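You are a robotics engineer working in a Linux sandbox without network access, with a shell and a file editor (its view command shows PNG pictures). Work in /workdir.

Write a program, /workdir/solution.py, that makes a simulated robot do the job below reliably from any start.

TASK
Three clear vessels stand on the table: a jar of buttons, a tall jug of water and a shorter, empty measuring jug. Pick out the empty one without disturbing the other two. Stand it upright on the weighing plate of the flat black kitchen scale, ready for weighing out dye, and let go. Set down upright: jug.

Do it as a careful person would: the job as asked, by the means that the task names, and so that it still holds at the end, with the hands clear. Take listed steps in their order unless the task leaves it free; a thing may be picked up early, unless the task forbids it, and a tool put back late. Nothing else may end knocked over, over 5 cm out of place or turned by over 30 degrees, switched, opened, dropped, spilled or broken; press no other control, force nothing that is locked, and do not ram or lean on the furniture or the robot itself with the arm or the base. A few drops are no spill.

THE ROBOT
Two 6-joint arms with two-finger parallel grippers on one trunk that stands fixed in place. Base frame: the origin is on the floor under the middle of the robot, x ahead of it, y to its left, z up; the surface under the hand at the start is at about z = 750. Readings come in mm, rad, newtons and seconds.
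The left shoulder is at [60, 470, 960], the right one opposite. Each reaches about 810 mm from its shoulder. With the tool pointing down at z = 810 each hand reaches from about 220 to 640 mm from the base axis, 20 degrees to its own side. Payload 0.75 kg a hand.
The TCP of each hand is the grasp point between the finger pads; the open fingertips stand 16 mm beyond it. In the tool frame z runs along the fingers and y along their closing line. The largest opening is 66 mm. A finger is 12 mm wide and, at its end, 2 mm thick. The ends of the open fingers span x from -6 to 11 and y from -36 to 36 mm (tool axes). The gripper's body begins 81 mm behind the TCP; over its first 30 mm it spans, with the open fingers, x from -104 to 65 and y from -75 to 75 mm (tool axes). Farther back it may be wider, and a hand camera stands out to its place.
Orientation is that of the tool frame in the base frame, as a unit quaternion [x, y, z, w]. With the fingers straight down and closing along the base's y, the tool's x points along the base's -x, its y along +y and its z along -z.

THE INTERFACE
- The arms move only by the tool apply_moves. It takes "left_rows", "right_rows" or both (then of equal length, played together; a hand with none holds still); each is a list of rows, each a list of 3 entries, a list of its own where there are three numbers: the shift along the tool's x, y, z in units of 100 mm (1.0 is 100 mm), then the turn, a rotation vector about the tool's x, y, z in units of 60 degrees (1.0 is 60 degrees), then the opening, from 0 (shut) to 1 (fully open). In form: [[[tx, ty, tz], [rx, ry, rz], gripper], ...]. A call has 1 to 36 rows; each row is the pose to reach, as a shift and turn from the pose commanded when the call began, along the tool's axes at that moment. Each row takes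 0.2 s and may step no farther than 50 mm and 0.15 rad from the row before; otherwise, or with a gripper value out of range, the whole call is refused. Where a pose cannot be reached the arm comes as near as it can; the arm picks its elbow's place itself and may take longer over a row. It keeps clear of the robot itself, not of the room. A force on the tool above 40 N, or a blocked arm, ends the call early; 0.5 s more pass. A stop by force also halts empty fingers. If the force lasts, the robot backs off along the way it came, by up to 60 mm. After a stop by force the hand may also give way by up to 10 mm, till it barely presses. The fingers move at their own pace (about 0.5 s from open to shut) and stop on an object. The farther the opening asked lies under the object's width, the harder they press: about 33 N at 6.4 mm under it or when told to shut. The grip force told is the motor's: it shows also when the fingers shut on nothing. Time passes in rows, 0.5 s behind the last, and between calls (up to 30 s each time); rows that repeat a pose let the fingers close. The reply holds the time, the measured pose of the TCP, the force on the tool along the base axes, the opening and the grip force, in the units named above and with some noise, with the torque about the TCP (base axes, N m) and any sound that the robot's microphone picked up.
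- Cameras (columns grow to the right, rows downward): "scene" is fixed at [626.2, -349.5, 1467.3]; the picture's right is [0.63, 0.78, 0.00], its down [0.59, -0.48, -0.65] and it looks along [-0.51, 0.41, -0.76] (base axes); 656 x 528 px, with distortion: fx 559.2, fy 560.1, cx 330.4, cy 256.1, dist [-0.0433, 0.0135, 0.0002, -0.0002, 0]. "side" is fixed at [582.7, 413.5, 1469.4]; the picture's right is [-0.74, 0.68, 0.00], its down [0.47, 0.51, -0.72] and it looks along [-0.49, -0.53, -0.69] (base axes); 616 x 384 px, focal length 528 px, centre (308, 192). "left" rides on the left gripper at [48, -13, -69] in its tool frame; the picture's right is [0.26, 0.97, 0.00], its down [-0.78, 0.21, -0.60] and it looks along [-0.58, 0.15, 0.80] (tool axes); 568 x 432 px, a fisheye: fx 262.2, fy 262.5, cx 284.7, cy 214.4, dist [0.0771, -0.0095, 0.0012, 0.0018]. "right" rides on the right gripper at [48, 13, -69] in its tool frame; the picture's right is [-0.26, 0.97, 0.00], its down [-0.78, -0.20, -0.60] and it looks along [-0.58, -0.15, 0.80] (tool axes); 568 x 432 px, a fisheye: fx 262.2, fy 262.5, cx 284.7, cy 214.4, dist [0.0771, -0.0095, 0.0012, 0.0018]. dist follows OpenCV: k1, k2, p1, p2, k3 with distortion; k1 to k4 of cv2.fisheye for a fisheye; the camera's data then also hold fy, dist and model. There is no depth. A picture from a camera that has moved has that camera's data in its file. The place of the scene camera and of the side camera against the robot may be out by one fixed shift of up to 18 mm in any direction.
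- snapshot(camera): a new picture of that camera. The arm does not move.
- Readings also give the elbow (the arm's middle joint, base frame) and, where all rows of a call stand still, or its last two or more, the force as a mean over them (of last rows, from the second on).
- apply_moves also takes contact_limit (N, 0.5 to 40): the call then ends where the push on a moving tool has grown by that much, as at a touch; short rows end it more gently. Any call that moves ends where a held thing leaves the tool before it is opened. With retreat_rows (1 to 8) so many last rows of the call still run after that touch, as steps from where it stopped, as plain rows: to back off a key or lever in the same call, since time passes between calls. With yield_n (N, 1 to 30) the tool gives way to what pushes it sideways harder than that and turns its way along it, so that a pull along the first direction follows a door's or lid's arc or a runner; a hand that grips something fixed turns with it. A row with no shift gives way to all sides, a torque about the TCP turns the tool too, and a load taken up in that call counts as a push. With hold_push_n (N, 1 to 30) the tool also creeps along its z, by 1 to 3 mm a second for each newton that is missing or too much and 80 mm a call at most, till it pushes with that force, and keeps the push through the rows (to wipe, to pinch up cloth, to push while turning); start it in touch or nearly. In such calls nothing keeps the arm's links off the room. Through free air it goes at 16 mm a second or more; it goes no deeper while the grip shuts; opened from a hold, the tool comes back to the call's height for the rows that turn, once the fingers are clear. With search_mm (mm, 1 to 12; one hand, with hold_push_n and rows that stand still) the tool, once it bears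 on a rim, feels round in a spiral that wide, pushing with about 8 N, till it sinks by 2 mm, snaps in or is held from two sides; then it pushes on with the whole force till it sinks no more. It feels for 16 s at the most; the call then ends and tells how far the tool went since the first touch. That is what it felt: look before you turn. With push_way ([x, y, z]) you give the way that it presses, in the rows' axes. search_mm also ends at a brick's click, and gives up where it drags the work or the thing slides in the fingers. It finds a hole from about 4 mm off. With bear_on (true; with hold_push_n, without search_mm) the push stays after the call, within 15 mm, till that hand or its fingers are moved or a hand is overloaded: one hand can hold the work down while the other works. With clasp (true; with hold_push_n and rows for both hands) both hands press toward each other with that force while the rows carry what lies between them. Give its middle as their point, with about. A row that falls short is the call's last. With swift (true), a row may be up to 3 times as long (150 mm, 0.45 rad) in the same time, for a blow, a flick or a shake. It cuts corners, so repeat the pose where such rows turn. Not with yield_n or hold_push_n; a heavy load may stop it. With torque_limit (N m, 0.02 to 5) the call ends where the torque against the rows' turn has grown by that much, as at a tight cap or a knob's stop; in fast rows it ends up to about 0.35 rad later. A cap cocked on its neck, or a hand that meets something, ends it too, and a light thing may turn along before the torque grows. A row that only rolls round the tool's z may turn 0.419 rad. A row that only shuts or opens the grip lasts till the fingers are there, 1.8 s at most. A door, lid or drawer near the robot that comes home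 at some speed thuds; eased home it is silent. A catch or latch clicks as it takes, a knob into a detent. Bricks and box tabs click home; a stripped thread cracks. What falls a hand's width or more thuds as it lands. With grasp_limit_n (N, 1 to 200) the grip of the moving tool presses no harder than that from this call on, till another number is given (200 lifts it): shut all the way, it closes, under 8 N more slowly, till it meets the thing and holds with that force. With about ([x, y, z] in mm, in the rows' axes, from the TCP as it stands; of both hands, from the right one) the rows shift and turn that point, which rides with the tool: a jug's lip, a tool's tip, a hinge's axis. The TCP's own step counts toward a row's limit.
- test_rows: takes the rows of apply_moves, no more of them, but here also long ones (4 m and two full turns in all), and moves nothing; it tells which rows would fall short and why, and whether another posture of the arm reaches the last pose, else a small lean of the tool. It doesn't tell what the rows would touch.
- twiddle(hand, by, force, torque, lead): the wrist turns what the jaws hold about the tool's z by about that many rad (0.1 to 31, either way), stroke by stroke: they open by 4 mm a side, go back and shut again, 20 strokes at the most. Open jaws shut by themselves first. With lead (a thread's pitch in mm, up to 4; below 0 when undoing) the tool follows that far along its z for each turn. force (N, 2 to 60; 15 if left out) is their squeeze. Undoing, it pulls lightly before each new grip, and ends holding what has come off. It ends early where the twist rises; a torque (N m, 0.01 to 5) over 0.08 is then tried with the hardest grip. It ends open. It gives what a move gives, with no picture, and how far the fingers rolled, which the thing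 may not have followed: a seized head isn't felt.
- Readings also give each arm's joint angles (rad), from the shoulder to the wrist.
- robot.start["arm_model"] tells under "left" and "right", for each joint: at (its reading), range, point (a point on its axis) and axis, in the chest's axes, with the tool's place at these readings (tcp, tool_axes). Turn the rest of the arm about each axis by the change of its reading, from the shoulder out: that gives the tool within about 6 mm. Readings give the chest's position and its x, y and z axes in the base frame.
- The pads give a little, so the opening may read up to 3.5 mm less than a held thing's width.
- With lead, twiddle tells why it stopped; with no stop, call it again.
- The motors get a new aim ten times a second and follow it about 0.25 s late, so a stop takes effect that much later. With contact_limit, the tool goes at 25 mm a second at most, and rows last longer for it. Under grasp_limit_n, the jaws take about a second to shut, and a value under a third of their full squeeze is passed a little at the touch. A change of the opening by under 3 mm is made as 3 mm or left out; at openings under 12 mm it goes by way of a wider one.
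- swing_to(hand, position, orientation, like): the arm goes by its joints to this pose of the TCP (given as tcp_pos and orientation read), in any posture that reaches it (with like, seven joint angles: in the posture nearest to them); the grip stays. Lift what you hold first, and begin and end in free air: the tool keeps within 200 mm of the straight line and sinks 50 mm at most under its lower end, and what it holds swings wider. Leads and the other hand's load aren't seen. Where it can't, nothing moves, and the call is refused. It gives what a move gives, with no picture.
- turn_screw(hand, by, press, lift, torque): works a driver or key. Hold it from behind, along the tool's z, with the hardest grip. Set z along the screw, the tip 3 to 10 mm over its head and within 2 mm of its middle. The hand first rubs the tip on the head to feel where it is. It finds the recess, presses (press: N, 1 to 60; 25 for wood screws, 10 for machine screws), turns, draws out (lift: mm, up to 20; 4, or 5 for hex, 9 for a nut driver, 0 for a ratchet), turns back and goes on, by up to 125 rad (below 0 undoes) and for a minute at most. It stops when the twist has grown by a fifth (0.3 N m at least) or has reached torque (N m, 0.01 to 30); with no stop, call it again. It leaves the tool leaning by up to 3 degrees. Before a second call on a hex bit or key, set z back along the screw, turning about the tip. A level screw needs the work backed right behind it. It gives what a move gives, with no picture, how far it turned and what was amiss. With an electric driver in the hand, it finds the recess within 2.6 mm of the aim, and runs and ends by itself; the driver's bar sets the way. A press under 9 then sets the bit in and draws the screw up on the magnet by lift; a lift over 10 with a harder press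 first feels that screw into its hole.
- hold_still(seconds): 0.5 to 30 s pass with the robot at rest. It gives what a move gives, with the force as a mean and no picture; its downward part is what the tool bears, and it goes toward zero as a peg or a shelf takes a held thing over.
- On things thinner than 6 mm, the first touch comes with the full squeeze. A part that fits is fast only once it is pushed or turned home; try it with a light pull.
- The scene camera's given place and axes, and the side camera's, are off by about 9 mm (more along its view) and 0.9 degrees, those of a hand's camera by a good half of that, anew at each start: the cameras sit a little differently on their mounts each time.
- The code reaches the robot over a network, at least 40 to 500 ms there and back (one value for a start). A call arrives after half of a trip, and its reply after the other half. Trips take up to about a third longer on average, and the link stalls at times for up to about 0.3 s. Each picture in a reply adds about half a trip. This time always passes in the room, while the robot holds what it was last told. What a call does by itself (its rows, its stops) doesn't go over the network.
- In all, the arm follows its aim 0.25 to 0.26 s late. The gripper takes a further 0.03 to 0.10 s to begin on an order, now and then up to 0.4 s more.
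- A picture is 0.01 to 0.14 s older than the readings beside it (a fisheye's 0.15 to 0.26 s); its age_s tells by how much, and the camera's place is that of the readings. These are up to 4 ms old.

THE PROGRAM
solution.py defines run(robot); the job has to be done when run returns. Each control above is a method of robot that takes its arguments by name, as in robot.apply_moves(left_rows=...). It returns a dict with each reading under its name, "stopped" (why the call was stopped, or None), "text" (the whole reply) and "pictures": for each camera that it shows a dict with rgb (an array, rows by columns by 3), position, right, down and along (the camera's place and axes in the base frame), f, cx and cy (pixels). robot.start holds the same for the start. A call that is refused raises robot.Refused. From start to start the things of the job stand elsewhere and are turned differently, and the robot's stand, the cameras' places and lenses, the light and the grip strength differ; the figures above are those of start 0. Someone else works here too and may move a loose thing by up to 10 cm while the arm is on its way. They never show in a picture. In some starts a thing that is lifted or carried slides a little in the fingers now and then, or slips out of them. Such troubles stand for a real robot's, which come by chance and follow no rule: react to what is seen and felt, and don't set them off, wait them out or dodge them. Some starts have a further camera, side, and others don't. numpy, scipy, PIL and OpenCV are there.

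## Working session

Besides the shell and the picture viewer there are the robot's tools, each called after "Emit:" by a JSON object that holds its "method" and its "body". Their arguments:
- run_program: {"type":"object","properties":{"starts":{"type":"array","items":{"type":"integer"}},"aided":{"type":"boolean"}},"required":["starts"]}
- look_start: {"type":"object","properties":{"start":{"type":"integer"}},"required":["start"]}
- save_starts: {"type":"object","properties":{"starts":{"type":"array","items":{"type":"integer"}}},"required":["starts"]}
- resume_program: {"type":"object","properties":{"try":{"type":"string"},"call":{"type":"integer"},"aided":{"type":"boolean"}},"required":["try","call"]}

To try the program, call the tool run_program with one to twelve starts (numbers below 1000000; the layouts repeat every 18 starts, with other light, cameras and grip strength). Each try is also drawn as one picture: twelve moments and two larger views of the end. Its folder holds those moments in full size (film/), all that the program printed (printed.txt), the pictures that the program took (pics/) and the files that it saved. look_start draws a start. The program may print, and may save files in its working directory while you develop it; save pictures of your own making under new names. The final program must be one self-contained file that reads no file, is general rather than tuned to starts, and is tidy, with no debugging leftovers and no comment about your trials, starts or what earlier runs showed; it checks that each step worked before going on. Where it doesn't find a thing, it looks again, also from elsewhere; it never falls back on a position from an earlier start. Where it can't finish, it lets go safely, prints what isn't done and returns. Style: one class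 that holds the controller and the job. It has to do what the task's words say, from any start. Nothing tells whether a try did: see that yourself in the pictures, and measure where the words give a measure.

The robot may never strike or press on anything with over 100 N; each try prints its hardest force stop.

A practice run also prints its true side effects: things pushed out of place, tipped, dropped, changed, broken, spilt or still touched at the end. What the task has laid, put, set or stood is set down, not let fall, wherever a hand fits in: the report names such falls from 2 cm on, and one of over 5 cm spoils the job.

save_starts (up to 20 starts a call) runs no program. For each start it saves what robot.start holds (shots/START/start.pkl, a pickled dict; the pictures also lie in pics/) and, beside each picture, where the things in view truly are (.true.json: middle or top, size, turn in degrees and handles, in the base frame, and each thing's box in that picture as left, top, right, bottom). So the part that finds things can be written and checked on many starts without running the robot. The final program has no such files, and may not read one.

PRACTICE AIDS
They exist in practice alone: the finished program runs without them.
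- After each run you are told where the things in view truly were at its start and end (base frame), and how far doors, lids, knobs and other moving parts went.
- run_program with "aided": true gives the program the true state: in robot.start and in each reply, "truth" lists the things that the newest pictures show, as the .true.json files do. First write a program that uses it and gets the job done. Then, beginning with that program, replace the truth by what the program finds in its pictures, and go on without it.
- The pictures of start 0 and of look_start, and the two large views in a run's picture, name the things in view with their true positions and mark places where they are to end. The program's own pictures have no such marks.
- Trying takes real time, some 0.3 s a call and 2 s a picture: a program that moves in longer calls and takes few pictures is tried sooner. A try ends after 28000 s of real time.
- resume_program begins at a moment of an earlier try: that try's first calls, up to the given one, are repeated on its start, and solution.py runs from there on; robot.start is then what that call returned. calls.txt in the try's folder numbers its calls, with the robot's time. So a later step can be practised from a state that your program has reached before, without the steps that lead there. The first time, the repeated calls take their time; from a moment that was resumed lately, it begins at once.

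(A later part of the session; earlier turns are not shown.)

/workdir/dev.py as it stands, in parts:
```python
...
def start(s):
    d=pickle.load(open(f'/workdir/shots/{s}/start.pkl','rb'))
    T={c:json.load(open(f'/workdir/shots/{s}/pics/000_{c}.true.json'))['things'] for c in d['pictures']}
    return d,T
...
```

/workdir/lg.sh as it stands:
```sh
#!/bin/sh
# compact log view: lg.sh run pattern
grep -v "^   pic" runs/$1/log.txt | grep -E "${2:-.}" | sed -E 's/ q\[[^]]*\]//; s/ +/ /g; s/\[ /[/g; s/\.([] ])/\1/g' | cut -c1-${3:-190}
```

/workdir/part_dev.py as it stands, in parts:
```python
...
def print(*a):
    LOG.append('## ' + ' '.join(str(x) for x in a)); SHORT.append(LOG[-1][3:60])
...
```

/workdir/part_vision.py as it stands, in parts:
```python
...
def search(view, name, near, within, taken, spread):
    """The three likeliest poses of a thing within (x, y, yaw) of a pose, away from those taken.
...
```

Emit:
{"method": "run_program", "body": {"starts": [21,19,20,23,24,25], "aided": true}}

```text
start 21: the program ran to its end; ended at 269 s after 121 calls; force stops 0; side effects: none; picture: runs/008_start21/film.png
truly, at the start (base frame, mm): dye jug middle [267.0, 163.0, 822.0], turned 21.0 degrees; kitchen scale pan top [338.0, -190.0, 768.0], turned -90.0 degrees; lid middle [340.0, -10.0, 917.0], turned -90.0 degrees; button jar middle [340.0, -10.0, 832.0], turned -90.0 degrees; row counter reset key middle [459.0, 130.0, 771.0], slid to -0.0 (shut 0.0, open 2.0); button middle [328.0, 11.0, 757.0], turned 100.0 degrees; button middle [352.0, 11.0, 757.0], turned 50.0 degrees; row counter count key middle [459.0, 164.0, 771.0], slid to -0.0 (shut 0.0, open 2.0); button middle [340.0, -10.0, 757.0], turned 0.0 degrees; button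 middle [315.0, -10.0, 757.0], turned 150.0 degrees; button middle [364.0, -10.0, 757.0], turned -60.0 degrees; row counter middle [470.0, 150.0, 759.0], turned -90.0 degrees; button middle [328.0, -31.0, 757.0], turned -160.0 degrees; button middle [352.0, -31.0, 757.0], turned -110.0 degrees; water jug middle [364.0, 370.0, 855.0], turned 0.0 degrees; kitchen scale middle [320.0, -190.0, 759.0], turned -90.0 degrees
truly, at the end (base frame, mm): dye jug middle [344.0, -204.0, 840.0], turned -66.0 degrees; kitchen scale pan top [338.0, -190.0, 768.0], turned -90.0 degrees; warp beam middle [533.0, -288.0, 764.0], turned to -0.0 degrees (shut 0.0, open -14.0); lid middle [341.0, -17.0, 917.0], turned -96.0 degrees; kitchen scale middle [320.0, -190.0, 759.0], turned -90.0 degrees; kitchen scale tare button middle [234.0, -245.0, 769.0], slid to -0.0 (shut 0.0, open 2.0); water jug middle [364.0, 370.0, 855.0], turned 0.0 degrees; grooved heddle bar middle [633.0, -313.0, 781.0], turned 166.0 degrees; warp thread middle [676.0, -356.0, 773.0]; warp thread middle [677.0, -350.0, 773.0]; warp thread middle [678.0, -346.0, 773.0]; warp thread middle [679.0, -362.0, 773.0]; warp thread middle [680.0, -340.0, 773.0]; warp thread middle [681.0, -335.0, 773.0]; warp thread middle [682.0, -369.0, 773.0]; warp thread middle [683.0, -330.0, 773.0]
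truly, parts that move: row counter reset key slides from 0 (shut) to 2 (open) mm: -0 at the start, -0 to -0 on the way, -0 at the end; row counter count key slides from 0 (shut) to 2 (open) mm: -0 at the start, -0 to -0 on the way, -0 at the end; kitchen scale tare button slides from 0 (shut) to 2 (open) mm: -0 at the start, -0 to -0 on the way, -0 at the end; warp beam turns from 0 (shut) to -14 (open) degrees: -0 at the start, -0 to -0 on the way, -0 at the end; warp beam wing nut turns from 0 (shut) to 180 (open) degrees: 0 at the start, 0 to 0 on the way, 0 at the end
Setback: the jug slipped out of the fingers. / Setback: the arm could not follow the route. / Done: the empty jug stands on the weighing plate.

start 19: the program ran to its end; ended at 98 s after 55 calls; force stops 0; side effects: none; picture: runs/008_start19/film.png
truly, at the start (base frame, mm): dye jug middle [288.0, 178.0, 822.0], turned -83.0 degrees; kitchen scale pan top [338.0, -190.0, 768.0], turned -90.0 degrees; lid middle [340.0, -10.0, 917.0], turned -90.0 degrees; button jar middle [340.0, -10.0, 832.0], turned -90.0 degrees; kitchen scale middle [320.0, -190.0, 759.0], turned -90.0 degrees; row counter count key middle [459.0, 164.0, 771.0], slid to -0.0 (shut 0.0, open 2.0); row counter reset key middle [459.0, 130.0, 771.0], slid to -0.0 (shut 0.0, open 2.0); water jug middle [364.0, 370.0, 855.0], turned 0.0 degrees; button middle [352.0, -31.0, 757.0], turned -110.0 degrees; row counter middle [470.0, 150.0, 759.0], turned -90.0 degrees; button middle [328.0, -31.0, 757.0], turned -160.0 degrees; button middle [364.0, -10.0, 757.0], turned -60.0 degrees; button middle [340.0, -10.0, 757.0], turned 0.0 degrees; button middle [315.0, -10.0, 757.0], turned 150.0 degrees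; kitchen scale tare button middle [234.0, -245.0, 769.0], slid to -0.0 (shut 0.0, open 2.0); button middle [352.0, 11.0, 757.0], turned 50.0 degrees
truly, at the end (base frame, mm): dye jug middle [334.0, -205.0, 840.0], turned -93.0 degrees; kitchen scale pan top [338.0, -190.0, 768.0], turned -90.0 degrees; warp beam middle [533.0, -288.0, 764.0], turned to -0.0 degrees (shut 0.0, open -14.0); lid middle [340.0, -10.0, 917.0], turned -90.0 degrees; kitchen scale middle [320.0, -190.0, 759.0], turned -90.0 degrees; kitchen scale tare button middle [234.0, -245.0, 769.0], slid to -0.0 (shut 0.0, open 2.0); water jug middle [364.0, 370.0, 855.0], turned 0.0 degrees; grooved heddle bar middle [633.0, -313.0, 781.0], turned 166.0 degrees; warp thread middle [676.0, -356.0, 773.0]; warp thread middle [677.0, -350.0, 773.0]; warp thread middle [678.0, -346.0, 773.0]; warp thread middle [679.0, -362.0, 773.0]; warp thread middle [680.0, -340.0, 773.0]; warp thread middle [681.0, -335.0, 773.0]; warp thread middle [683.0, -330.0, 773.0]; warp thread middle [682.0, -369.0, 773.0]
truly, parts that move: row counter count key slides from 0 (shut) to 2 (open) mm: -0 at the start, -0 to -0 on the way, -0 at the end; row counter reset key slides from 0 (shut) to 2 (open) mm: -0 at the start, -0 to -0 on the way, -0 at the end; kitchen scale tare button slides from 0 (shut) to 2 (open) mm: -0 at the start, -0 to -0 on the way, -0 at the end; warp beam wing nut turns from 0 (shut) to 180 (open) degrees: 0 at the start, 0 to 0 on the way, 0 at the end; warp beam turns from 0 (shut) to -14 (open) degrees: -0 at the start, -0 to -0 on the way, -0 at the end
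Done: the empty jug stands on the weighing plate.

start 20: the program ran to its end; ended at 95 s after 59 calls; force stops 0; side effects: none; picture: runs/008_start20/film.png
truly, at the start (base frame, mm): dye jug middle [283.0, 213.0, 822.0], turned 45.0 degrees; kitchen scale pan top [338.0, -140.0, 768.0], turned -90.0 degrees; lid middle [340.0, 40.0, 917.0], turned -90.0 degrees; button jar middle [340.0, 40.0, 832.0], turned -90.0 degrees; kitchen scale middle [320.0, -140.0, 759.0], turned -90.0 degrees; kitchen scale tare button middle [234.0, -195.0, 769.0], slid to -0.0 (shut 0.0, open 2.0); button middle [328.0, 61.0, 757.0], turned 100.0 degrees; row counter reset key middle [459.0, 180.0, 771.0], slid to -0.0 (shut 0.0, open 2.0); button middle [328.0, 19.0, 757.0], turned -160.0 degrees; row counter count key middle [459.0, 214.0, 771.0], slid to -0.0 (shut 0.0, open 2.0); button middle [352.0, 61.0, 757.0], turned 50.0 degrees; water jug middle [364.0, 420.0, 855.0], turned 0.0 degrees; button middle [352.0, 19.0, 757.0], turned -110.0 degrees; button middle [316.0, 40.0, 757.0], turned 150.0 degrees; button middle [340.0, 40.0, 757.0], turned 0.0 degrees; button middle [365.0, 40.0, 757.0], turned -60.0 degrees
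truly, at the end (base frame, mm): dye jug middle [336.0, -116.0, 840.0], turned 53.0 degrees; kitchen scale pan top [338.0, -140.0, 768.0], turned -90.0 degrees; lid middle [340.0, 40.0, 917.0], turned -90.0 degrees; kitchen scale tare button middle [234.0, -195.0, 769.0], slid to -0.0 (shut 0.0, open 2.0); kitchen scale middle [320.0, -140.0, 759.0], turned -90.0 degrees; warp beam middle [533.0, -238.0, 764.0], turned to -0.0 degrees (shut 0.0, open -14.0); grooved heddle bar middle [633.0, -263.0, 781.0], turned 166.0 degrees; button jar middle [340.0, 40.0, 832.0], turned -90.0 degrees; water jug middle [364.0, 420.0, 855.0], turned 0.0 degrees; warp thread middle [676.0, -306.0, 773.0]; warp thread middle [677.0, -300.0, 773.0]; warp thread middle [679.0, -312.0, 773.0]; warp thread middle [678.0, -296.0, 773.0]; warp thread middle [675.0, -378.0, 773.0]; warp thread middle [676.0, -373.0, 773.0]; warp thread middle [678.0, -367.0, 773.0]
truly, parts that move: kitchen scale tare button slides from 0 (shut) to 2 (open) mm: -0 at the start, -0 to -0 on the way, -0 at the end; row counter reset key slides from 0 (shut) to 2 (open) mm: -0 at the start, -0 to -0 on the way, -0 at the end; row counter count key slides from 0 (shut) to 2 (open) mm: -0 at the start, -0 to -0 on the way, -0 at the end; warp beam turns from 0 (shut) to -14 (open) degrees: -0 at the start, -0 to -0 on the way, -0 at the end; warp beam wing nut turns from 0 (shut) to 180 (open) degrees: 0 at the start, 0 to 0 on the way, 0 at the end
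Done: the empty jug stands on the weighing plate.

start 23: the program ran to its end; ended at 96 s after 55 calls; force stops 0; side effects: none; picture: runs/008_start23/film.png
truly, at the start (base frame, mm): dye jug middle [360.0, 277.0, 822.0], turned 10.0 degrees; kitchen scale pan top [388.0, -90.0, 768.0], turned -90.0 degrees; lid middle [390.0, 90.0, 917.0], turned -90.0 degrees; button jar middle [390.0, 90.0, 832.0], turned -90.0 degrees; kitchen scale middle [370.0, -90.0, 759.0], turned -90.0 degrees; kitchen scale tare button middle [284.0, -145.0, 769.0], slid to -0.0 (shut 0.0, open 2.0); button middle [378.0, 111.0, 757.0], turned 100.0 degrees; button middle [378.0, 69.0, 757.0], turned -160.0 degrees; button middle [402.0, 111.0, 757.0], turned 50.0 degrees; button middle [402.0, 69.0, 757.0], turned -110.0 degrees; button middle [366.0, 90.0, 757.0], turned 150.0 degrees; row counter reset key middle [509.0, 230.0, 771.0], slid to -0.0 (shut 0.0, open 2.0); button middle [390.0, 90.0, 757.0], turned 0.0 degrees; row counter count key middle [509.0, 264.0, 771.0], slid to -0.0 (shut 0.0, open 2.0); button middle [414.0, 90.0, 757.0], turned -60.0 degrees; row counter middle [520.0, 250.0, 759.0], turned -90.0 degrees
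truly, at the end (base frame, mm): dye jug middle [391.0, -102.0, 840.0], turned -82.0 degrees; kitchen scale pan top [388.0, -90.0, 768.0], turned -90.0 degrees; lid middle [390.0, 90.0, 917.0], turned -90.0 degrees; warp beam middle [583.0, -188.0, 764.0], turned to -0.0 degrees (shut 0.0, open -14.0); kitchen scale middle [370.0, -90.0, 759.0], turned -90.0 degrees; kitchen scale tare button middle [284.0, -145.0, 769.0], slid to -0.0 (shut 0.0, open 2.0); grooved heddle bar middle [683.0, -212.0, 781.0], turned 166.0 degrees; button jar middle [390.0, 90.0, 832.0], turned -90.0 degrees; warp thread middle [726.0, -256.0, 773.0]; warp thread middle [727.0, -250.0, 773.0]; warp thread middle [728.0, -246.0, 773.0]; warp thread middle [730.0, -240.0, 773.0]; warp thread middle [729.0, -262.0, 773.0]; warp thread middle [731.0, -235.0, 773.0]; warp thread middle [733.0, -230.0, 773.0]; warp thread middle [732.0, -269.0, 773.0]
truly, parts that move: kitchen scale tare button slides from 0 (shut) to 2 (open) mm: -0 at the start, -0 to -0 on the way, -0 at the end; row counter reset key slides from 0 (shut) to 2 (open) mm: -0 at the start, -0 to -0 on the way, -0 at the end; row counter count key slides from 0 (shut) to 2 (open) mm: -0 at the start, -0 to -0 on the way, -0 at the end; warp beam turns from 0 (shut) to -14 (open) degrees: -0 at the start, -0 to -0 on the way, -0 at the end; warp beam wing nut turns from 0 (shut) to 180 (open) degrees: 0 at the start, 0 to 0 on the way, 0 at the end
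Done: the empty jug stands on the weighing plate.

start 24: the program ran to its end; ended at 113 s after 59 calls; force stops 0; side effects: none; picture: runs/008_start24/film.png
truly, at the start (base frame, mm): dye jug middle [335.0, 247.0, 822.0], turned 177.0 degrees; kitchen scale pan top [338.0, -140.0, 768.0], turned -90.0 degrees; lid middle [340.0, 40.0, 917.0], turned -90.0 degrees; button jar middle [340.0, 40.0, 832.0], turned -90.0 degrees; water jug middle [364.0, 420.0, 855.0], turned 0.0 degrees; row counter count key middle [459.0, 214.0, 771.0], slid to -0.0 (shut 0.0, open 2.0); kitchen scale middle [320.0, -140.0, 759.0], turned -90.0 degrees; row counter reset key middle [459.0, 180.0, 771.0], slid to -0.0 (shut 0.0, open 2.0); button middle [328.0, 19.0, 757.0], turned -160.0 degrees; row counter middle [470.0, 200.0, 759.0], turned -90.0 degrees; kitchen scale tare button middle [234.0, -195.0, 769.0], slid to -0.0 (shut 0.0, open 2.0); button middle [316.0, 40.0, 757.0], turned 150.0 degrees; button middle [352.0, 19.0, 757.0], turned -110.0 degrees; button middle [340.0, 40.0, 757.0], turned 0.0 degrees; button middle [328.0, 61.0, 757.0], turned 100.0 degrees; button middle [364.0, 40.0, 757.0], turned -60.0 degrees
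truly, at the end (base frame, mm): dye jug middle [339.0, -133.0, 840.0], turned 99.0 degrees; kitchen scale pan top [338.0, -140.0, 768.0], turned -90.0 degrees; lid middle [340.0, 40.0, 917.0], turned -90.0 degrees; warp beam middle [533.0, -238.0, 764.0], turned to -0.0 degrees (shut 0.0, open -14.0); kitchen scale middle [320.0, -140.0, 759.0], turned -90.0 degrees; kitchen scale tare button middle [234.0, -195.0, 769.0], slid to -0.0 (shut 0.0, open 2.0); grooved heddle bar middle [633.0, -262.0, 781.0], turned 166.0 degrees; button jar middle [340.0, 40.0, 832.0], turned -90.0 degrees; water jug middle [364.0, 420.0, 855.0], turned 0.0 degrees; warp thread middle [676.0, -306.0, 773.0]; warp thread middle [677.0, -300.0, 773.0]; warp thread middle [678.0, -296.0, 773.0]; warp thread middle [679.0, -312.0, 773.0]; warp thread middle [680.0, -290.0, 773.0]; warp thread middle [681.0, -285.0, 773.0]; warp thread middle [682.0, -319.0, 773.0]
truly, parts that move: row counter count key slides from 0 (shut) to 2 (open) mm: -0 at the start, -0 to -0 on the way, -0 at the end; row counter reset key slides from 0 (shut) to 2 (open) mm: -0 at the start, -0 to -0 on the way, -0 at the end; kitchen scale tare button slides from 0 (shut) to 2 (open) mm: -0 at the start, -0 to -0 on the way, -0 at the end; warp beam wing nut turns from 0 (shut) to 180 (open) degrees: 0 at the start, 0 to 0 on the way, 0 at the end; warp beam turns from 0 (shut) to -14 (open) degrees: -0 at the start, -0 to -0 on the way, -0 at the end
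Done: the empty jug stands on the weighing plate.

start 25: the program ran to its end; ended at 100 s after 56 calls; force stops 0; side effects: none; picture: runs/008_start25/film.png
truly, at the start (base frame, mm): dye jug middle [275.0, 233.0, 822.0], turned -2.0 degrees; kitchen scale pan top [338.0, -90.0, 768.0], turned -90.0 degrees; lid middle [340.0, 90.0, 917.0], turned -90.0 degrees; kitchen scale middle [320.0, -90.0, 759.0], turned -90.0 degrees; button jar middle [340.0, 90.0, 832.0], turned -90.0 degrees; kitchen scale tare button middle [234.0, -145.0, 769.0], slid to -0.0 (shut 0.0, open 2.0); button middle [328.0, 69.0, 757.0], turned -160.0 degrees; button middle [352.0, 69.0, 757.0], turned -110.0 degrees; water jug middle [364.0, 470.0, 855.0], turned 0.0 degrees; row counter count key middle [459.0, 264.0, 771.0], slid to -0.0 (shut 0.0, open 2.0); button middle [340.0, 90.0, 757.0], turned 0.0 degrees; row counter reset key middle [459.0, 230.0, 771.0], slid to -0.0 (shut 0.0, open 2.0); button middle [316.0, 90.0, 757.0], turned 150.0 degrees; button middle [365.0, 90.0, 757.0], turned -60.0 degrees; button middle [328.0, 111.0, 757.0], turned 100.0 degrees; button middle [352.0, 111.0, 757.0], turned 50.0 degrees
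truly, at the end (base frame, mm): dye jug middle [337.0, -107.0, 840.0], turned -94.0 degrees; kitchen scale pan top [338.0, -90.0, 768.0], turned -90.0 degrees; lid middle [340.0, 90.0, 917.0], turned -90.0 degrees; warp beam middle [533.0, -188.0, 764.0], turned to -0.0 degrees (shut 0.0, open -14.0); kitchen scale middle [320.0, -90.0, 759.0], turned -90.0 degrees; kitchen scale tare button middle [234.0, -145.0, 769.0], slid to -0.0 (shut 0.0, open 2.0); button jar middle [340.0, 90.0, 832.0], turned -90.0 degrees; grooved heddle bar middle [633.0, -213.0, 781.0], turned 166.0 degrees; warp thread middle [676.0, -256.0, 773.0]; warp thread middle [677.0, -250.0, 773.0]; warp thread middle [678.0, -246.0, 773.0]; warp thread middle [680.0, -240.0, 773.0]; warp thread middle [679.0, -262.0, 773.0]; button middle [328.0, 111.0, 757.0], turned 100.0 degrees; warp thread middle [681.0, -235.0, 773.0]; warp thread middle [683.0, -230.0, 773.0]
truly, parts that move: kitchen scale tare button slides from 0 (shut) to 2 (open) mm: -0 at the start, -0 to -0 on the way, -0 at the end; row counter count key slides from 0 (shut) to 2 (open) mm: -0 at the start, -0 to -0 on the way, -0 at the end; row counter reset key slides from 0 (shut) to 2 (open) mm: -0 at the start, -0 to -0 on the way, -0 at the end; warp beam turns from 0 (shut) to -14 (open) degrees: -0 at the start, -0 to -0 on the way, -0 at the end; warp beam wing nut turns from 0 (shut) to 180 (open) degrees: 0 at the start, 0 to 0 on the way, 0 at the end
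Done: the empty jug stands on the weighing plate.
```

```bash
cd /workdir && ./lg.sh 008_start21 "plan|carry|pinch|##|set_down|fit_tog|under_hand|held_jug|centre" 200 | cut -c1-210; ./lg.sh 008_start20 "plan|##|set_down|held_jug|centre|TRUE|withdraw|fit_tog" 200
```

```text
 fit_together [0.1s] scale [322.3 -198.3 748.3 0 -0 -0.6] jug [256.3 152.8 749.5 0.1 -0 23.4] jar [342.6 -13.7 752.4 -0 0 -3.9] pitcher [344.7 366.1 749.6 -0.1 0.1 -2.9]
 plan_carry [0.4s] tilt 50.0 h [10 -12 -34 -56 -65 -68 -72 -77 -82 -88] gap 18 reach 582 lift 85.0 rad 160 cost 692
 jug_under_hand [0.5s] [254.5 154.4 749.5 0.1 -0 23.4]
 jug_under_hand [0.5s] [258.3 154.7 749.5 0.1 -0 23.4]
53.2 l pinch n14 [281 101 874] e[1.2 -0.2 0.9] r[-0.3 -0.3 0.1] F[-1 -2 5] w66.1 g0.0 JUG [253.5 157.8 750 ] y21 t0 
55.2 l pinch.set_grip n3 [282 100 875] e[0.1 0.4 -0.9] r[0.2 0.1 0.1] F[-2 3 6] w9.1 g32.3 JUG [254.6 149.6 753 ] y22 t3 
58.3 l carry.reach n7 [281 101 960] e[0.3 1.9 -14.8] r[2 0.4 -0.3] F[0 5 -0] w0.0 g24.8 JUG [285.2 102.5 750 ] y-18 t0 stopped in row 7 (left hand): the held thing left the tool; the commanded pose is
59.7 l carry.reach n2 [281 101 960] e[0.4 0.8 -12.2] r[1.6 0.4 -0.4] F[0 -0 -9] w0.0 g25.4 JUG [285.2 102.5 750 ] y-18 t0 
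## Setback: the jug slipped out of the fingers.
 fit_together [0.1s] scale [319 -190.4 748.6 0 0 -0.4] jug [283.9 100.3 750.9 -0 -0.1 -16.4] jar [340.3 -11.4 751 -0 -0 -6.8] pitcher [341 367.8 749.2 -0.1 0.1 -3.5]
 plan_carry [0.4s] tilt 50.0 h [-30 -52 -65 -64 -65 -68 -72 -77 -82 -88] gap 20 reach 578 lift 85.0 rad 160 cost 543
 jug_under_hand [0.6s] [288.2 93.9 750.9 -0 -0.1 -16.4]
 jug_under_hand [0.7s] [288 95.3 750.9 -0 -0.1 -16.4]
108.6 l pinch n13 [272 37 876] e[1.7 -3.1 1.5] r[-0.1 0.1 -0.1] F[-4 11 5] w66.1 g0.0 JUG [285.2 102.5 750 ] y-18 t0 
110.6 l pinch.set_grip n3 [274 34 877] e[0.2 -0.6 0 ] r[-0.2 -0.2 0.1] F[-1 10 4] w10.3 g33.0 JUG [283.7 87.7 752 ] y-23 t2 
113.1 l carry.reach n7 [272 37 960] e[0.2 -0.4 -20.9] r[1.9 0.8 -0.1] F[1 -1 -12] w10.3 g33.0 JUG [281.7 93.7 816 ] y-23 t4 
114.8 l carry.reach n3 [272 37 960] e[0.6 -0.6 0.3] r[0.2 0.1 -0.1] F[2 -1 -12] w10.3 g33.2 JUG [282.7 91.7 836 ] y-23 t2 
117.2 l carry.reach n6 [294 101 960] e[-0 -2.5 9.4] r[-0.9 0.1 0.4] F[6 -15 -5] w10.3 g32.9 JUG [322.6 144.1 844 ] y-44 t2 
119.1 l carry.reach n5 [347 102 960] e[-34.6 3.2 13 ] r[-1.2 -0.5 7.6] F[-6 10 -0] w10.3 g32.9 JUG [348.7 146.1 849 ] y-50 t3 left hand out of reach, approached as far as the arm can: row 2 (row 2: th
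120.4 l carry.reach n4 [347 102 960] e[-32.4 3.3 12 ] r[-1.1 -0.6 7.1] F[-9 11 0] w10.3 g33.1 JUG [351.9 146.3 849 ] y-51 t3 left hand out of reach, approached as far as the arm can: row 1 (row 1: the
121.8 l carry.reach n4 [347 102 960] e[-30.2 1.1 11.7] r[-1.4 -0.6 6.4] F[-8 10 -0] w10.3 g33.1 JUG [354.9 144.3 848 ] y-51 t3 left hand out of reach, approached as far as the arm can: row 1 (row 1: t
123.2 l carry.reach n3 [294 101 960] e[24.8 1.8 12.1] r[-1.9 -0.3 -6.2] F[-2 4 1] w10.3 g33.0 JUG [354.9 144.3 848 ] y-51 t3 left hand out of reach, approached as far as the arm can: row 1 (row 1: the
124.6 l carry.reach n3 [294 101 960] e[23.7 1.2 12.2] r[-1.7 -0.5 -5.4] F[-2 4 1] w10.3 g33.2 JUG [353.7 143.1 848 ] y-50 t3 left hand out of reach, approached as far as the arm can: row 1 (row 1: the
126.4 l carry.reach n3 [294 101 960] e[1.6 -1.8 1.4] r[-0.6 -0.2 -0.2] F[3 -4 0] w10.3 g32.7 JUG [324.7 144.3 836 ] y-45 t2 
128.7 l carry.reach n6 [272 37 960] e[-1.4 4.3 -4.3] r[0.4 0.2 0 ] F[-1 14 -1] w10.3 g32.6 JUG [280.7 96.7 831 ] y-23 t2 
## Setback: the arm could not follow the route.
130.1 l set_down n2 [271 42 949] e[1.5 -2.2 2.9] r[-0.2 -0.4 0.5] F[-1 4 3] w10.3 g32.9 JUG [282.7 93.7 826 ] y-23 t2 
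131.7 l set_down n3 [272 40 940] e[0.5 -1.9 2.9] r[-0.3 -0 0.1] F[-0 -2 4] w10.3 g32.7 JUG [282.7 91.7 817 ] y-23 t2 
133.4 l set_down n4 [273 38 930] e[-0.4 1.3 -1 ] r[0 0 0] F[-1 -2 5] w10.3 g33.2 JUG [282.7 92.7 804 ] y-23 t2 
135.2 l set_down n4 [272 39 918] e[0 -0.7 -0.5] r[-0.1 0 -0.1] F[-0 -2 4] w10.3 g33.0 JUG [281.7 92.7 792 ] y-23 t2 
136.8 l set_down n3 [272 38 905] e[0.5 -1 1 ] r[0.1 -0.1 0.1] F[0 -2 6] w10.3 g32.8 JUG [282.7 91.7 781 ] y-23 t2 
138.5 l set_down n3 [273 37 894] e[-0.1 -0.5 0.9] r[-0 0.1 0.1] F[0 -2 4] w10.3 g33.3 JUG [282.6 90.4 770 ] y-22 t2 
140.1 l set_down n3 [273 37 887] e[-0.7 1.1 -0.7] r[0.1 -0 -0.2] F[-1 -1 5] w10.3 g33.3 JUG [281.7 91.7 761 ] y-23 t2 
141.5 l set_down n2 [272 38 882] e[0 0.1 -0.2] r[-0 0 0.1] F[0 -2 4] w10.3 g32.7 JUG [281.6 91.4 757 ] y-22 t2 
142.9 l set_down n2 [272 38 878] e[0.1 -0.3 0.4] r[0.1 -0 0 ] F[-0 -0 4] w10.3 g33.3 JUG [281.7 91.7 753 ] y-23 t2 
144.3 l set_down n2 [272 38 875] e[-0.4 -1.2 3.1] r[-0.2 -0.3 -0.3] F[-0 -0 8] w10.3 g33.5 JUG [281.7 90.7 752 ] y-23 t2 
145.7 l set_down n2 [272 36 874] e[0.5 -1.3 4.2] r[-0.2 -0.4 -0.4] F[-2 2 12] w10.3 g32.8 JUG [282.7 88.7 753 ] y-23 t2 
147.1 l set_down n2 [272 35 885] e[-0.3 0.3 -7.4] r[0.1 0.1 0.1] F[2 -3 2] w10.3 g33.2 JUG [282.7 89.7 753 ] y-23 t2 
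 fit_together [0.1s] scale [323.8 -193.1 748 -0 0.1 -0.9] jug [284.9 89 750.7 -0 -0.2 -21.8] jar [341.6 -11 752 -0 0 -2.7] pitcher [341.1 366.5 749 -0 0.1 -0.2]
 plan_carry [0.4s] tilt 50.0 h [-45 -67 -66 -64 -65 -68 -72 -77 -82 -88] gap 19 reach 578 lift 85.0 rad 160 cost 586
 jug_under_hand [0.5s] [284.3 84.4 750.7 -0 -0.2 -21.8]
 jug_under_hand [0.6s] [286 85.7 750.7 -0 -0.2 -21.8]
198.1 l pinch n13 [255 34 876] e[-1.2 -4 1.5] r[0.2 -0.1 -0.1] F[-4 12 5] w65.7 g0.0 JUG [283.7 90.7 750 ] y-23 t0 
200.1 l pinch.set_grip n3 [254 30 877] e[1.6 -0.3 0.6] r[-0.4 0.2 0.3] F[-2 10 3] w9.1 g33.0 JUG [278.7 78.7 752 ] y-23 t2 
202.6 l carry.reach n7 [255 34 960] e[-2.2 0.9 -19.8] r[2.2 0.9 0 ] F[1 -2 -10] w9.1 g33.4 JUG [276.7 85.7 816 ] y-23 t4 
204.2 l carry.reach n3 [255 34 960] e[0.5 0.2 0.1] r[-0 -0.2 -0.1] F[0 -4 -9] w9.1 g32.7 JUG [280.7 82.7 835 ] y-23 t2 
206.5 l carry.reach n7 [277 112 960] e[-2.5 -19.9 4.7] r[-0.7 -0.1 4.5] F[6 -12 -5] w9.1 g33.0 JUG [313.9 129.3 841 ] y-40 t2 left hand out of reach, approached as far as the arm can: row 5 (row 5: th
207.7 l carry.reach n3 [277 112 960] e[-2 -18.2 4.7] r[-0.7 -0 4.7] F[8 -15 -4] w9.1 g33.3 JUG [314.9 131.3 841 ] y-40 t2 left hand out of reach, approached as far as the arm can: row 1 (row 1: the ar
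209.1 l carry.reach n3 [277 112 960] e[-2.3 -16.3 3.5] r[-0.6 0 3.9] F[7 -14 -4] w9.1 g33.2 JUG [315.1 132.5 840 ] y-41 t2 left hand out of reach, approached as far as the arm can: row 1 (row 1: the a
211.4 l carry.reach n6 [342 105 960] e[-2.1 1.8 11.7] r[-1.6 -0.5 -0.3] F[-11 8 -0] w9.1 g33.9 JUG [384.4 143.9 847 ] y-43 t3 
213.5 l carry.reach n6 [400 72 960] e[-1 0.4 -0.5] r[-0 0.2 -0.1] F[-11 11 -1] w8.7 g32.9 JUG [442.2 110.7 838 ] y-42 t4 
215.7 l carry.reach n6 [439 22 960] e[1.8 1.1 0.6] r[0.3 0.2 0.4] F[-13 12 -1] w8.7 g33.0 JUG [485.2 60.7 839 ] y-42 t4 
217.9 l carry.reach n6 [454 -38 960] e[-1.4 -0.5 0.1] r[0 -0.5 0.1] F[-15 16 -2] w8.7 g33.0 JUG [498.7 -4.7 840 ] y-45 t4 
220.1 l carry.reach n6 [442 -98 960] e[0.4 -0.5 -1.3] r[0 0.1 0 ] F[-16 20 -3] w8.7 g33.0 JUG [490.7 -68.9 838 ] y-50 t4 
222.3 l carry.reach n6 [405 -149 960] e[1.8 1 -2.3] r[0.3 0.4 -0.3] F[-18 25 -3] w8.7 g33.0 JUG [457.7 -122.1 838 ] y-55 t3 
224.5 l carry.reach n6 [350 -181 960] e[-0 0.7 -1.8] r[0.2 -0.3 0.1] F[-10 19 -1] w8.7 g32.8 JUG [402.8 -159.4 839 ] y-60 t4 
226.8 l carry.reach n7 [285 -211 936] e[-1.1 -0.7 0.6] r[0.3 -0.3 0 ] F[-10 26 -2] w8.4 g32.9 JUG [338.9 -199.9 821 ] y-65 t6 
 fit_together [0.0s] scale [316.9 -190.3 747.8 -0 -0 0.1] jug [341.9 -208.3 824.8 -4.5 -3.4 -65 ]
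 held_jug_and_plate [1.7s] off [7 -18.1 58.9] tip [-4.5 -3.4]
232.4 l centre.reach n3 [284 -202 925] e[-0.5 -0.9 2 ] r[-0.3 0.1 -0.1] F[-14 30 -4] w8.4 g33.0 JUG [334.9 -187.9 808 ] y-65 t0 
 fit_together [0.0s] scale [315.4 -194.2 747.9 -0 -0 0.5] jug [331.7 -195.6 812.5 -0.5 0.1 -63.7]
 held_jug_and_plate [1.6s] off [-1.7 -1.6 46.6] tip [-0.5 0.1]
237.5 l set_down n2 [285 -202 920] e[0.3 -0.3 -1.2] r[0.1 0.2 0.1] F[3 -11 4] w8.4 g33.7 JUG [335.9 -186.9 800 ] y-65 t0 
239.0 l set_down n3 [285 -202 907] e[-0.2 0.8 2.9] r[-0.3 -0.3 0 ] F[3 -8 5] w8.4 g33.4 JUG [336.9 -185.9 790 ] y-65 t0 
240.6 l set_down n3 [285 -201 898] e[0.7 -0.8 2.3] r[-0.1 0 -0.1] F[-1 3 4] w8.4 g33.0 JUG [336.9 -186.9 781 ] y-65 t0 
242.2 l set_down n3 [286 -202 893] e[0.2 -0.4 -1 ] r[0.2 0 0.1] F[-4 8 2] w8.4 g32.9 JUG [336.9 -186.9 772 ] y-65 t0 
243.7 l set_down n2 [286 -202 887] e[0.3 -0.7 1.9] r[-0.1 -0 -0 ] F[0 0 5] w8.4 g32.9 JUG [337.9 -187.9 770 ] y-65 t0 
245.1 l set_down n2 [286 -203 885] e[0.6 -1 3.7] r[-0.5 -0.3 0 ] F[3 -6 7] w8.4 g32.6 JUG [337.9 -188.9 769 ] y-65 t1 
246.5 l set_down n2 [287 -204 885] e[0.6 -1.1 4 ] r[-0.5 -0.2 0.1] F[5 -13 11] w8.4 g32.6 JUG [338.9 -190.9 770 ] y-65 t2 
247.9 l set_down n2 [287 -205 898] e[-1.4 0.5 -9.7] r[0.3 -0.2 -0.2] F[-4 9 0] w8.4 g33.1 JUG [337.9 -189.9 770 ] y-65 t1 
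 fit_together [0.1s] scale [323.3 -194.7 747.3 -0.1 -0.1 -0.1] jug [341.1 -195.5 769.1 0 0 -64.8] jar [343.7 -20.6 751.4 -0 -0 -7.9] pitcher [340.8 365.6 750 -0.2 0.1 2.5]
## Done: the empty jug stands on the weighing plate.
 fit_together [0.1s] scale [325.3 -143.6 748.8 -0 0.1 0.2] jug [274.1 201.4 750.4 0 -0.2 46.7] jar [344.3 40.3 751.5 -0 -0 -2.2] pitcher [339.3 423.9 749 0.1 0.2 0.1]
 plan_carry [0.5s] tilt 40.0 h [-110 -88 -66 -63 -64 -68 -73 -78 -83 -89] gap 33 reach 560 lift 85.0 rad 160 cost 258
 held_jug_and_plate [1.4s] None
66.7 r centre.watch_scale.reach n5 [353 -324 1037] e[2.4 0.7 -6 ] r[-0.3 1.2 0.4] F[14 3 3] w65.9 g0.1 JUG [346.3 -176.8 813 ] y48 t19 
 fit_together [0.0s] scale [311.9 -138.1 748.7 0 0 0.2] jug [351.7 -205.4 833 -17.9 -3.7 86.5]
 held_jug_and_plate [1.7s] off [21.9 -67.4 66.3] tip [-17.9 -3.7]
70.3 l centre.reach n5 [273 -124 931] e[-1 -0.2 0.1] r[-0.4 -0.4 0 ] F[-8 20 -4] w2.4 g24.0 JUG [329.7 -128.1 801 ] y50 t1 
 fit_together [0.0s] scale [312.4 -137.6 748.7 0 0 0.1] jug [336.4 -137.5 821.3 0.1 -3 42.9]
 held_jug_and_plate [2.0s] off [6 0.1 54.6] tip [0.1 -3 ]
73.5 l set_down n2 [266 -124 924] e[0.7 -1.3 -2.2] r[0 0.1 -0.2] F[5 -11 4] w2.4 g23.6 JUG [324.7 -130.1 792 ] y50 t1 
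74.8 l set_down n4 [267 -126 910] e[0.4 -0.5 3.4] r[-0.2 -0.1 0.3] F[3 -8 4] w2.4 g23.7 JUG [324.7 -130.1 784 ] y50 t2 
76.2 l set_down n4 [267 -126 901] e[-0.6 1.4 -1 ] r[0.2 -0 0 ] F[4 -9 3] w2.4 g24.4 JUG [324.7 -129.1 771 ] y50 t2 
77.4 l set_down n3 [267 -125 890] e[-0.3 -2.3 7.7] r[-1 -0.2 0 ] F[7 -18 13] w2.7 g24.0 JUG [324.7 -130.1 770 ] y50 t2 
78.5 l set_down n3 [266 -127 889] e[-0.2 -1.1 8.6] r[-0.7 -0.1 -0.1] F[6 -17 17] w2.7 g24.1 JUG [323.9 -130.3 770 ] y51 t2 
79.7 l set_down n3 [266 -128 889] e[0.3 -2 8.4] r[-0.8 -0.3 -0 ] F[4 -12 20] w2.7 g23.6 JUG [324.9 -132.3 770 ] y51 t2 
80.8 l set_down n3 [267 -130 889] e[-0.4 -1.8 8.7] r[-0.7 -0.1 0 ] F[6 -12 24] w2.7 g24.4 JUG [325.1 -133.4 771 ] y52 t3 
82.0 l set_down n3 [266 -132 931] e[-1.9 5.4 -33.3] r[2.9 0.6 -0.4] F[-12 26 -3] w2.7 g23.9 JUG [322.7 -128.1 772 ] y50 t3 
83.6 l withdraw.set_grip n3 [264 -127 898] e[0.5 -0.3 0.7] r[0.1 -0.1 0 ] F[-8 20 -1] w65.9 g0.0 JUG [327.3 -127.6 768 ] y53 t0 
85.3 l withdraw.reach n6 [265 -127 959] e[1.2 -0.3 -2.7] r[0.2 0 0.2] F[-11 28 -8] w65.9 g0.1 JUG [327.3 -127.6 768 ] y53 t0 
86.9 l withdraw.reach n5 [265 -77 1023] e[0.9 -3.5 -19.3] r[1.5 0.6 0.5] F[11 -27 4] w65.9 g0.0 JUG [327.3 -127.6 768 ] y53 t0 
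87.9 l withdraw.reach n2 [265 -77 1023] e[-0.1 0.1 -0.8] r[0.2 0.4 -0.2] F[7 -17 0] w65.9 g0.1 JUG [327.3 -127.6 768 ] y53 t0 
 fit_together [0.1s] scale [306.9 -147.5 747.6 -0.1 0 -0.7] jug [312.6 -136.7 768.9 0.1 -0.1 54.9] jar [328.9 32.3 752.3 -0 -0 -1.7] pitcher [333.3 415.3 748.9 0.1 0 -0.7]
## Done: the empty jug stands on the weighing plate.
TRUE JUG [327.3 -127.6 768 ] y53 t0 pan [338.0, -140.0, 768.0]
```

```bash
cd /workdir && grep "out of reach" runs/008_start21/log.txt | sed -E 's/ +/ /g' | cut -c1-520 | sed -n '1p;6p'; grep "left the tool" runs/008_start21/log.txt | cut -c150-600; ./lg.sh 008_start20 "pinch|carry|find" 200 | sed -n '6,32p'; python - <<'E'
import pickle,numpy as np
d=pickle.load(open('/workdir/shots/0/start.pkl','rb')); print(d['arm_model']['left'])
E
```

```text
119.1 l carry.reach n5 [347. 102. 960.] e[-34.6 3.2 13. ] r[-1.2 -0.5 7.6] F[-6. 10. -0.] w10.3 g32.9 q[-0.1 2.2 -0.2 0.1 0.1] JUG [348.7 146.1 849. ] y-50 t3 left hand out of reach, approached as far as the arm can: row 2 (row 2: the arm can't take that pose from this posture; short by 4.0 mm and 0.017 rad)
206.5 l carry.reach n7 [277. 112. 960.] e[ -2.5 -19.9 4.7] r[-0.7 -0.1 4.5] F[ 6. -12. -5.] w9.1 g33.0 q[-0.1 2.3 -0.4 0.1 0.3] JUG [313.9 129.3 841. ] y-40 t2 left hand out of reach, approached as far as the arm can: row 5 (row 5: the arm can't take that pose from this posture; short by 5.0 mm and 0.017 rad)
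750. ] y-18 t0 stopped in row 7 (left hand): the held thing left the tool; the commanded pose is now the measured one
 plan_carry [0.5s] tilt 40.0 h [-110 -88 -66 -63 -64 -68 -73 -78 -83 -89] gap 33 reach 560 lift 85.0 rad 160 cost 258
44.3 l pinch n13 [222 213 875] e[0.9 -0.7 0.6] r[-0.2 0.4 -0.1] F[1 2 6] w65.9 g0.1 JUG [272.7 202.7 750 ] y45 t0 
45.9 l pinch.set_grip n3 [223 213 876] e[-0.1 0.1 -1 ] r[0 -0 -0.1] F[1 0 8] w8.4 g24.5 JUG [272.7 203.7 751 ] y45 t1 
47.9 l carry.reach n7 [222 213 960] e[-4.6 2.4 -12 ] r[1.5 1.6 0.7] F[2 -1 -13] w7.8 g23.9 JUG [270.7 206.7 824 ] y45 t2 
49.6 l carry.reach n6 [285 187 960] e[-1.7 -0.2 8.5] r[-0.7 -0.8 -0.7] F[-9 9 -3] w7.8 g24.2 JUG [339.1 194.8 848 ] y66 t6 
51.6 l carry.reach n7 [356 155 960] e[0.4 1.5 0.4] r[0.1 0.1 0.2] F[-9 10 -1] w3.0 g24.0 JUG [415 167.1 842 ] y74 t14 
53.4 l carry.reach n6 [410 118 960] e[1.6 -1.7 1.2] r[-0.1 0.1 -0.1] F[-12 10 -4] w3.0 g24.4 JUG [469.7 128.9 843 ] y77 t15 
54.9 l carry.reach n5 [445 68 960] e[0.9 2.5 -1.4] r[0.1 -0.2 0.4] F[-14 13 -2] w3.0 g24.0 JUG [504.5 81.9 841 ] y76 t15 
56.7 l carry.reach n6 [455 9 960] e[-0.3 0.1 0.3] r[0.2 0.1 0 ] F[-15 15 -4] w2.7 g24.1 JUG [515 12.4 839 ] y70 t18 
58.2 l carry.reach n5 [441 -48 960] e[1.1 -0.9 0.5] r[0.2 -0.1 -0.1] F[-17 19 -5] w2.4 g24.2 JUG [502.6 -53 836 ] y64 t19 
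60.0 l carry.reach n6 [404 -96 960] e[-0.6 0.1 -1.8] r[0 0.2 -0 ] F[-16 22 -5] w2.4 g24.2 JUG [463.5 -105.4 833 ] y59 t19 
61.8 l carry.reach n6 [349 -126 960] e[0 -0.6 0.2] r[0.2 -0.2 0.1] F[-13 25 -6] w2.4 g23.7 JUG [409.5 -140.7 835 ] y54 t19 
63.5 l carry.reach n6 [286 -156 937] e[2 -0.5 1.7] r[0.3 -0.3 -0.1] F[-4 9 1] w2.4 g23.7 JUG [346.3 -176.8 813 ] y48 t19 
 find [0.2s] scale v0 0.77 [325 -128 -5] | v1 0.73 [324 -132 0] | v2 0.68 [323 -148 0]
 find [1.2s] jug on black 
 find [0.2s] scale v1 0.83 [330 -127 0] | v0 0.72 [325 -137 -4] | v2 0.68 [323 -147 0]
 find [1.3s] jug on black v1 0.56 [365 -193 86]
 find [0.2s] scale v1 0.85 [333 -124 0] | v0 0.71 [323 -136 -5] | v2 0.63 [325 -143 0]
 find [1.7s] jug on black v1 0.61 [342 -134 43] | v0 0.45 [343 -123 57] | v2 0.44 [354 -125 57]
 find [1.0s] scale v4 0.91 [325 -144 0] | v3 0.86 [336 -123 0] | v2 0.72 [320 -139 -5] | v1 0.64 [360 -132 5] | v0 0.38 [379 -114 5]
 find [3.6s] jug 
 find [3.7s] jug on black v4 0.77 [318 -125 56] | v3 0.58 [324 -142 48] | v1 0.49 [349 -125 63]
 find [1.5s] jar v4 0.93 [344 46 -0] | v0 0.81 [374 42 -0] | v1 0.73 [351 38 1] | v2 0.64 [372 92 -1]
 find [5.3s] pitcher v0 0.65 [335 417 4] | v1 0.64 [308 423 6]
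{'at': [1.04214, 0.1782, 0.0, 1.23395, -0.00087, 1.74079, 1.04109], 'range': [[-3.05433, 3.05433], [-1.81514, 1.22173], [0.0, 0.0], [0.03491, 3.10669], [-3.05433, 3.05433], [-1.8326, 2.19911], [-3.05433, 3.05433]], 'point': [[60.0, 470.0, -48.0], [60.0, 470.0, 0.0], [60.0, 470.0, 0.0], [116.4, 373.5, 284.7], [216.0, 202.9, 316.3], [265.8, 117.7, 332.1], [265.3, 118.7, 227.3]], 'axis': [[0.0, 0.0, -1.0], [0.8635, 0.5044, 0.0], [0.0, 0.0, 0.0], [0.8635, 0.5044, 0.0], [-0.498, 0.8527, -0.1579], [0.8634, 0.5045, 0.0008], [0.005, -0.0102, 0.9999]], 'slides': [False, False, False, False, False, False, False], 'tcp': [264.9, 119.7, 132.3], 'tool_axes': [[-1.0, 0.0, 0.0042], [0.0001, 0.9999, 0.0102], [-0.0042, 0.0102, -0.9999]]}
```

View /workdir/runs/008_start21/film.png

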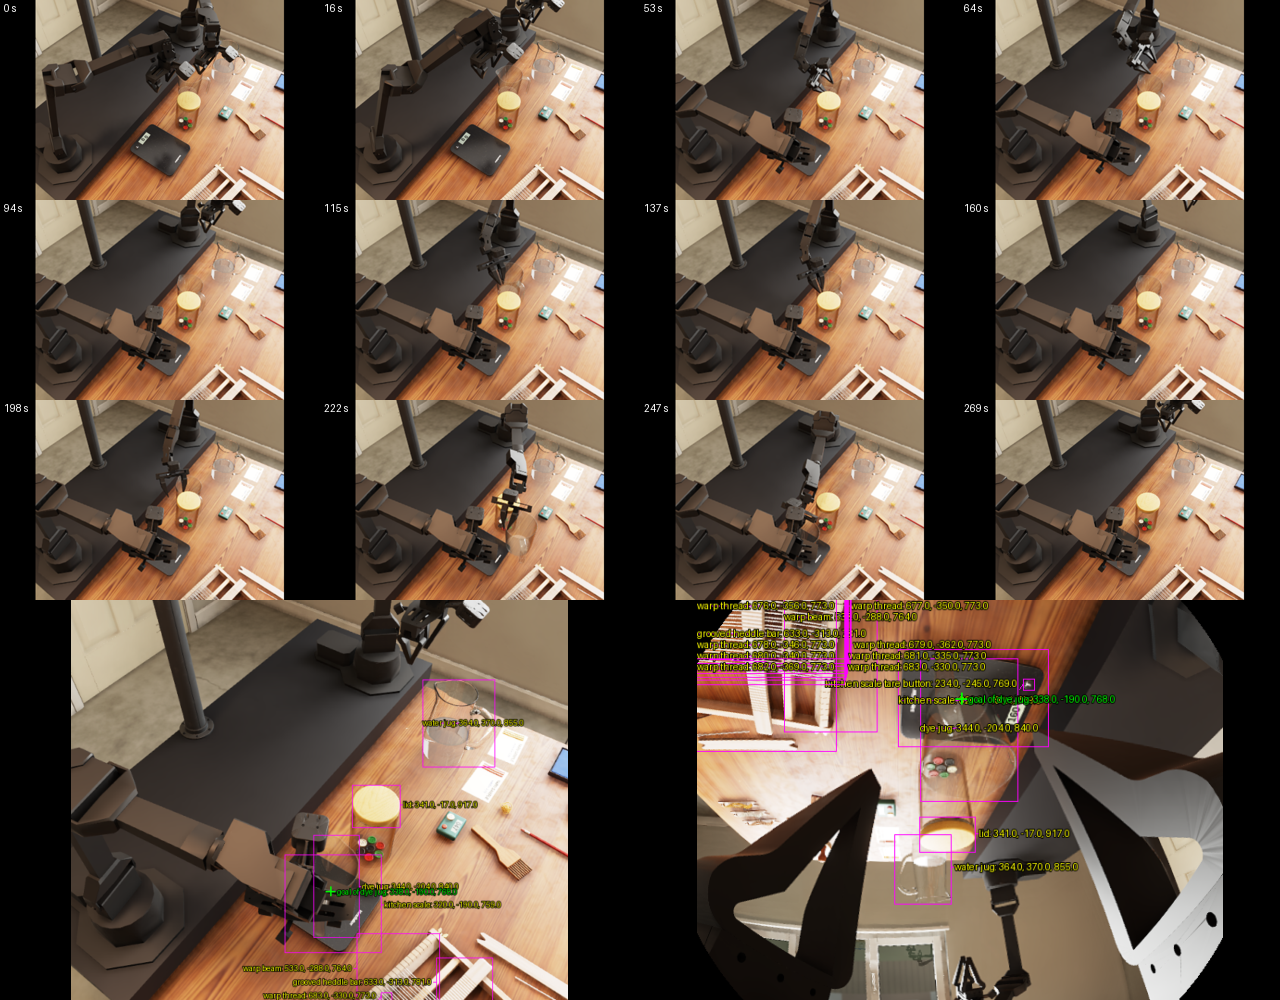

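```bash
cd /workdir && for d in runs/00[5-8]*; do python - "$d" <<'E'
import sys,re
d=sys.argv[1]; out=[]; cur=None
for l in open(d+'/log.txt'):
    if 'plan_carry' in l:
        m=re.search(r'tilt (\S+) h \[\s*(\S+)',l); cur=[m.group(1),m.group(2),9,0,'',''] if m else None; out.append(cur)
    m=re.search(r' l (carry|pinch|approach).*w([\d.]+) g([\d.]+) q\[([^\]]*)\]',l)
    if m and cur:
        q=[float(x) for x in m.group(4).split()]; cur[2]=min(cur[2],q[3]); cur[3]=max(cur[3],abs(q[2]))
        if 'out of reach' in l: cur[4]='OOR'
        if 'set_grip' in l: cur[5]=f'w{m.group(2)} g{m.group(3)}'
        if 'carry' in l: cur[6:]=[f'end w{m.group(2)} '+re.search(r' t\d+',l).group(0)]
print(d[5:],[c for c in out if c and c[5]])
E
done
```

```text
005_start0 [['35.0', '-20.', 0.5, 0.9, '', 'w3.1 g32.4', 'end w2.6  t7']]
005_start15 []
005_start3 [['50.0', '10.', 0.2, 1.1, '', 'w9.0 g33.5', 'end w9.0  t4']]
006_start13 [['40.0', '-25.', 0.4, 1.2, '', 'w8.0 g26.5', 'end w8.0  t1']]
006_start14 [['30.0', '-60.', 0.3, 0.5, '', 'w4.8 g24.0', 'end w4.8  t2']]
006_start15 [['50.0', '-15.', 0.2, 1.6, '', 'w10.6 g29.3', 'end w10.3  t7']]
006_start16 [['50.0', '-85.', 0.2, 1.9, '', 'w10.4 g25.8', 'end w10.2  t4']]
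007_start18 [['35.0', '-20.', 0.5, 0.9, '', 'w5.1 g33.2', 'end w5.1  t1']]
007_start21 [['50.0', '10.', 0.2, 1.1, '', 'w9.1 g33.0', 'end w4.2  t9'], ['50.0', '-100.', 0.8, 0.6, 'OOR', 'w10.6 g33.0', 'end w10.6  t2'], ['50.0', '-100.', 0.8, 0.6, 'OOR', 'w10.3 g33.2', 'end w10.3  t2']]
007_start22 [['35.0', '30.', 0.7, 0.7, '', 'w5.0 g32.8', 'end w3.9  t2']]
007_start33 [['40.0', '-135.', 0.7, 0.8, '', 'w7.7 g33.0', 'end w7.7  t11']]
008_start19 [['50.0', '-80.', 0.2, 2.2, '', 'w10.0 g24.5', 'end w9.6  t4']]
008_start20 [['40.0', '-110.', 0.4, 1.1, '', 'w8.4 g24.5', 'end w2.4  t19']]
008_start21 [['50.0', '10.', 1.2, 1.0, '', 'w9.1 g32.3', 'end w0.0  t0'], ['50.0', '-30.', 0.1, 1.4, 'OOR', 'w10.3 g33.0', 'end w10.3  t2'], ['50.0', '-45.', 0.1, 1.7, 'OOR', 'w9.1 g33.0', 'end w8.4  t6']]
008_start23 [['40.0', '0.', 0.4, 1.1, '', 'w7.6 g32.5', 'end w4.8  t12']]
008_start24 [['45.0', '-10.', 0.3, 1.4, '', 'w8.8 g23.5', 'end w8.8  t7']]
008_start25 [['20.0', '-10.', 0.7, 0.5, '', 'w4.0 g28.4', 'end w3.7  t5']]
```

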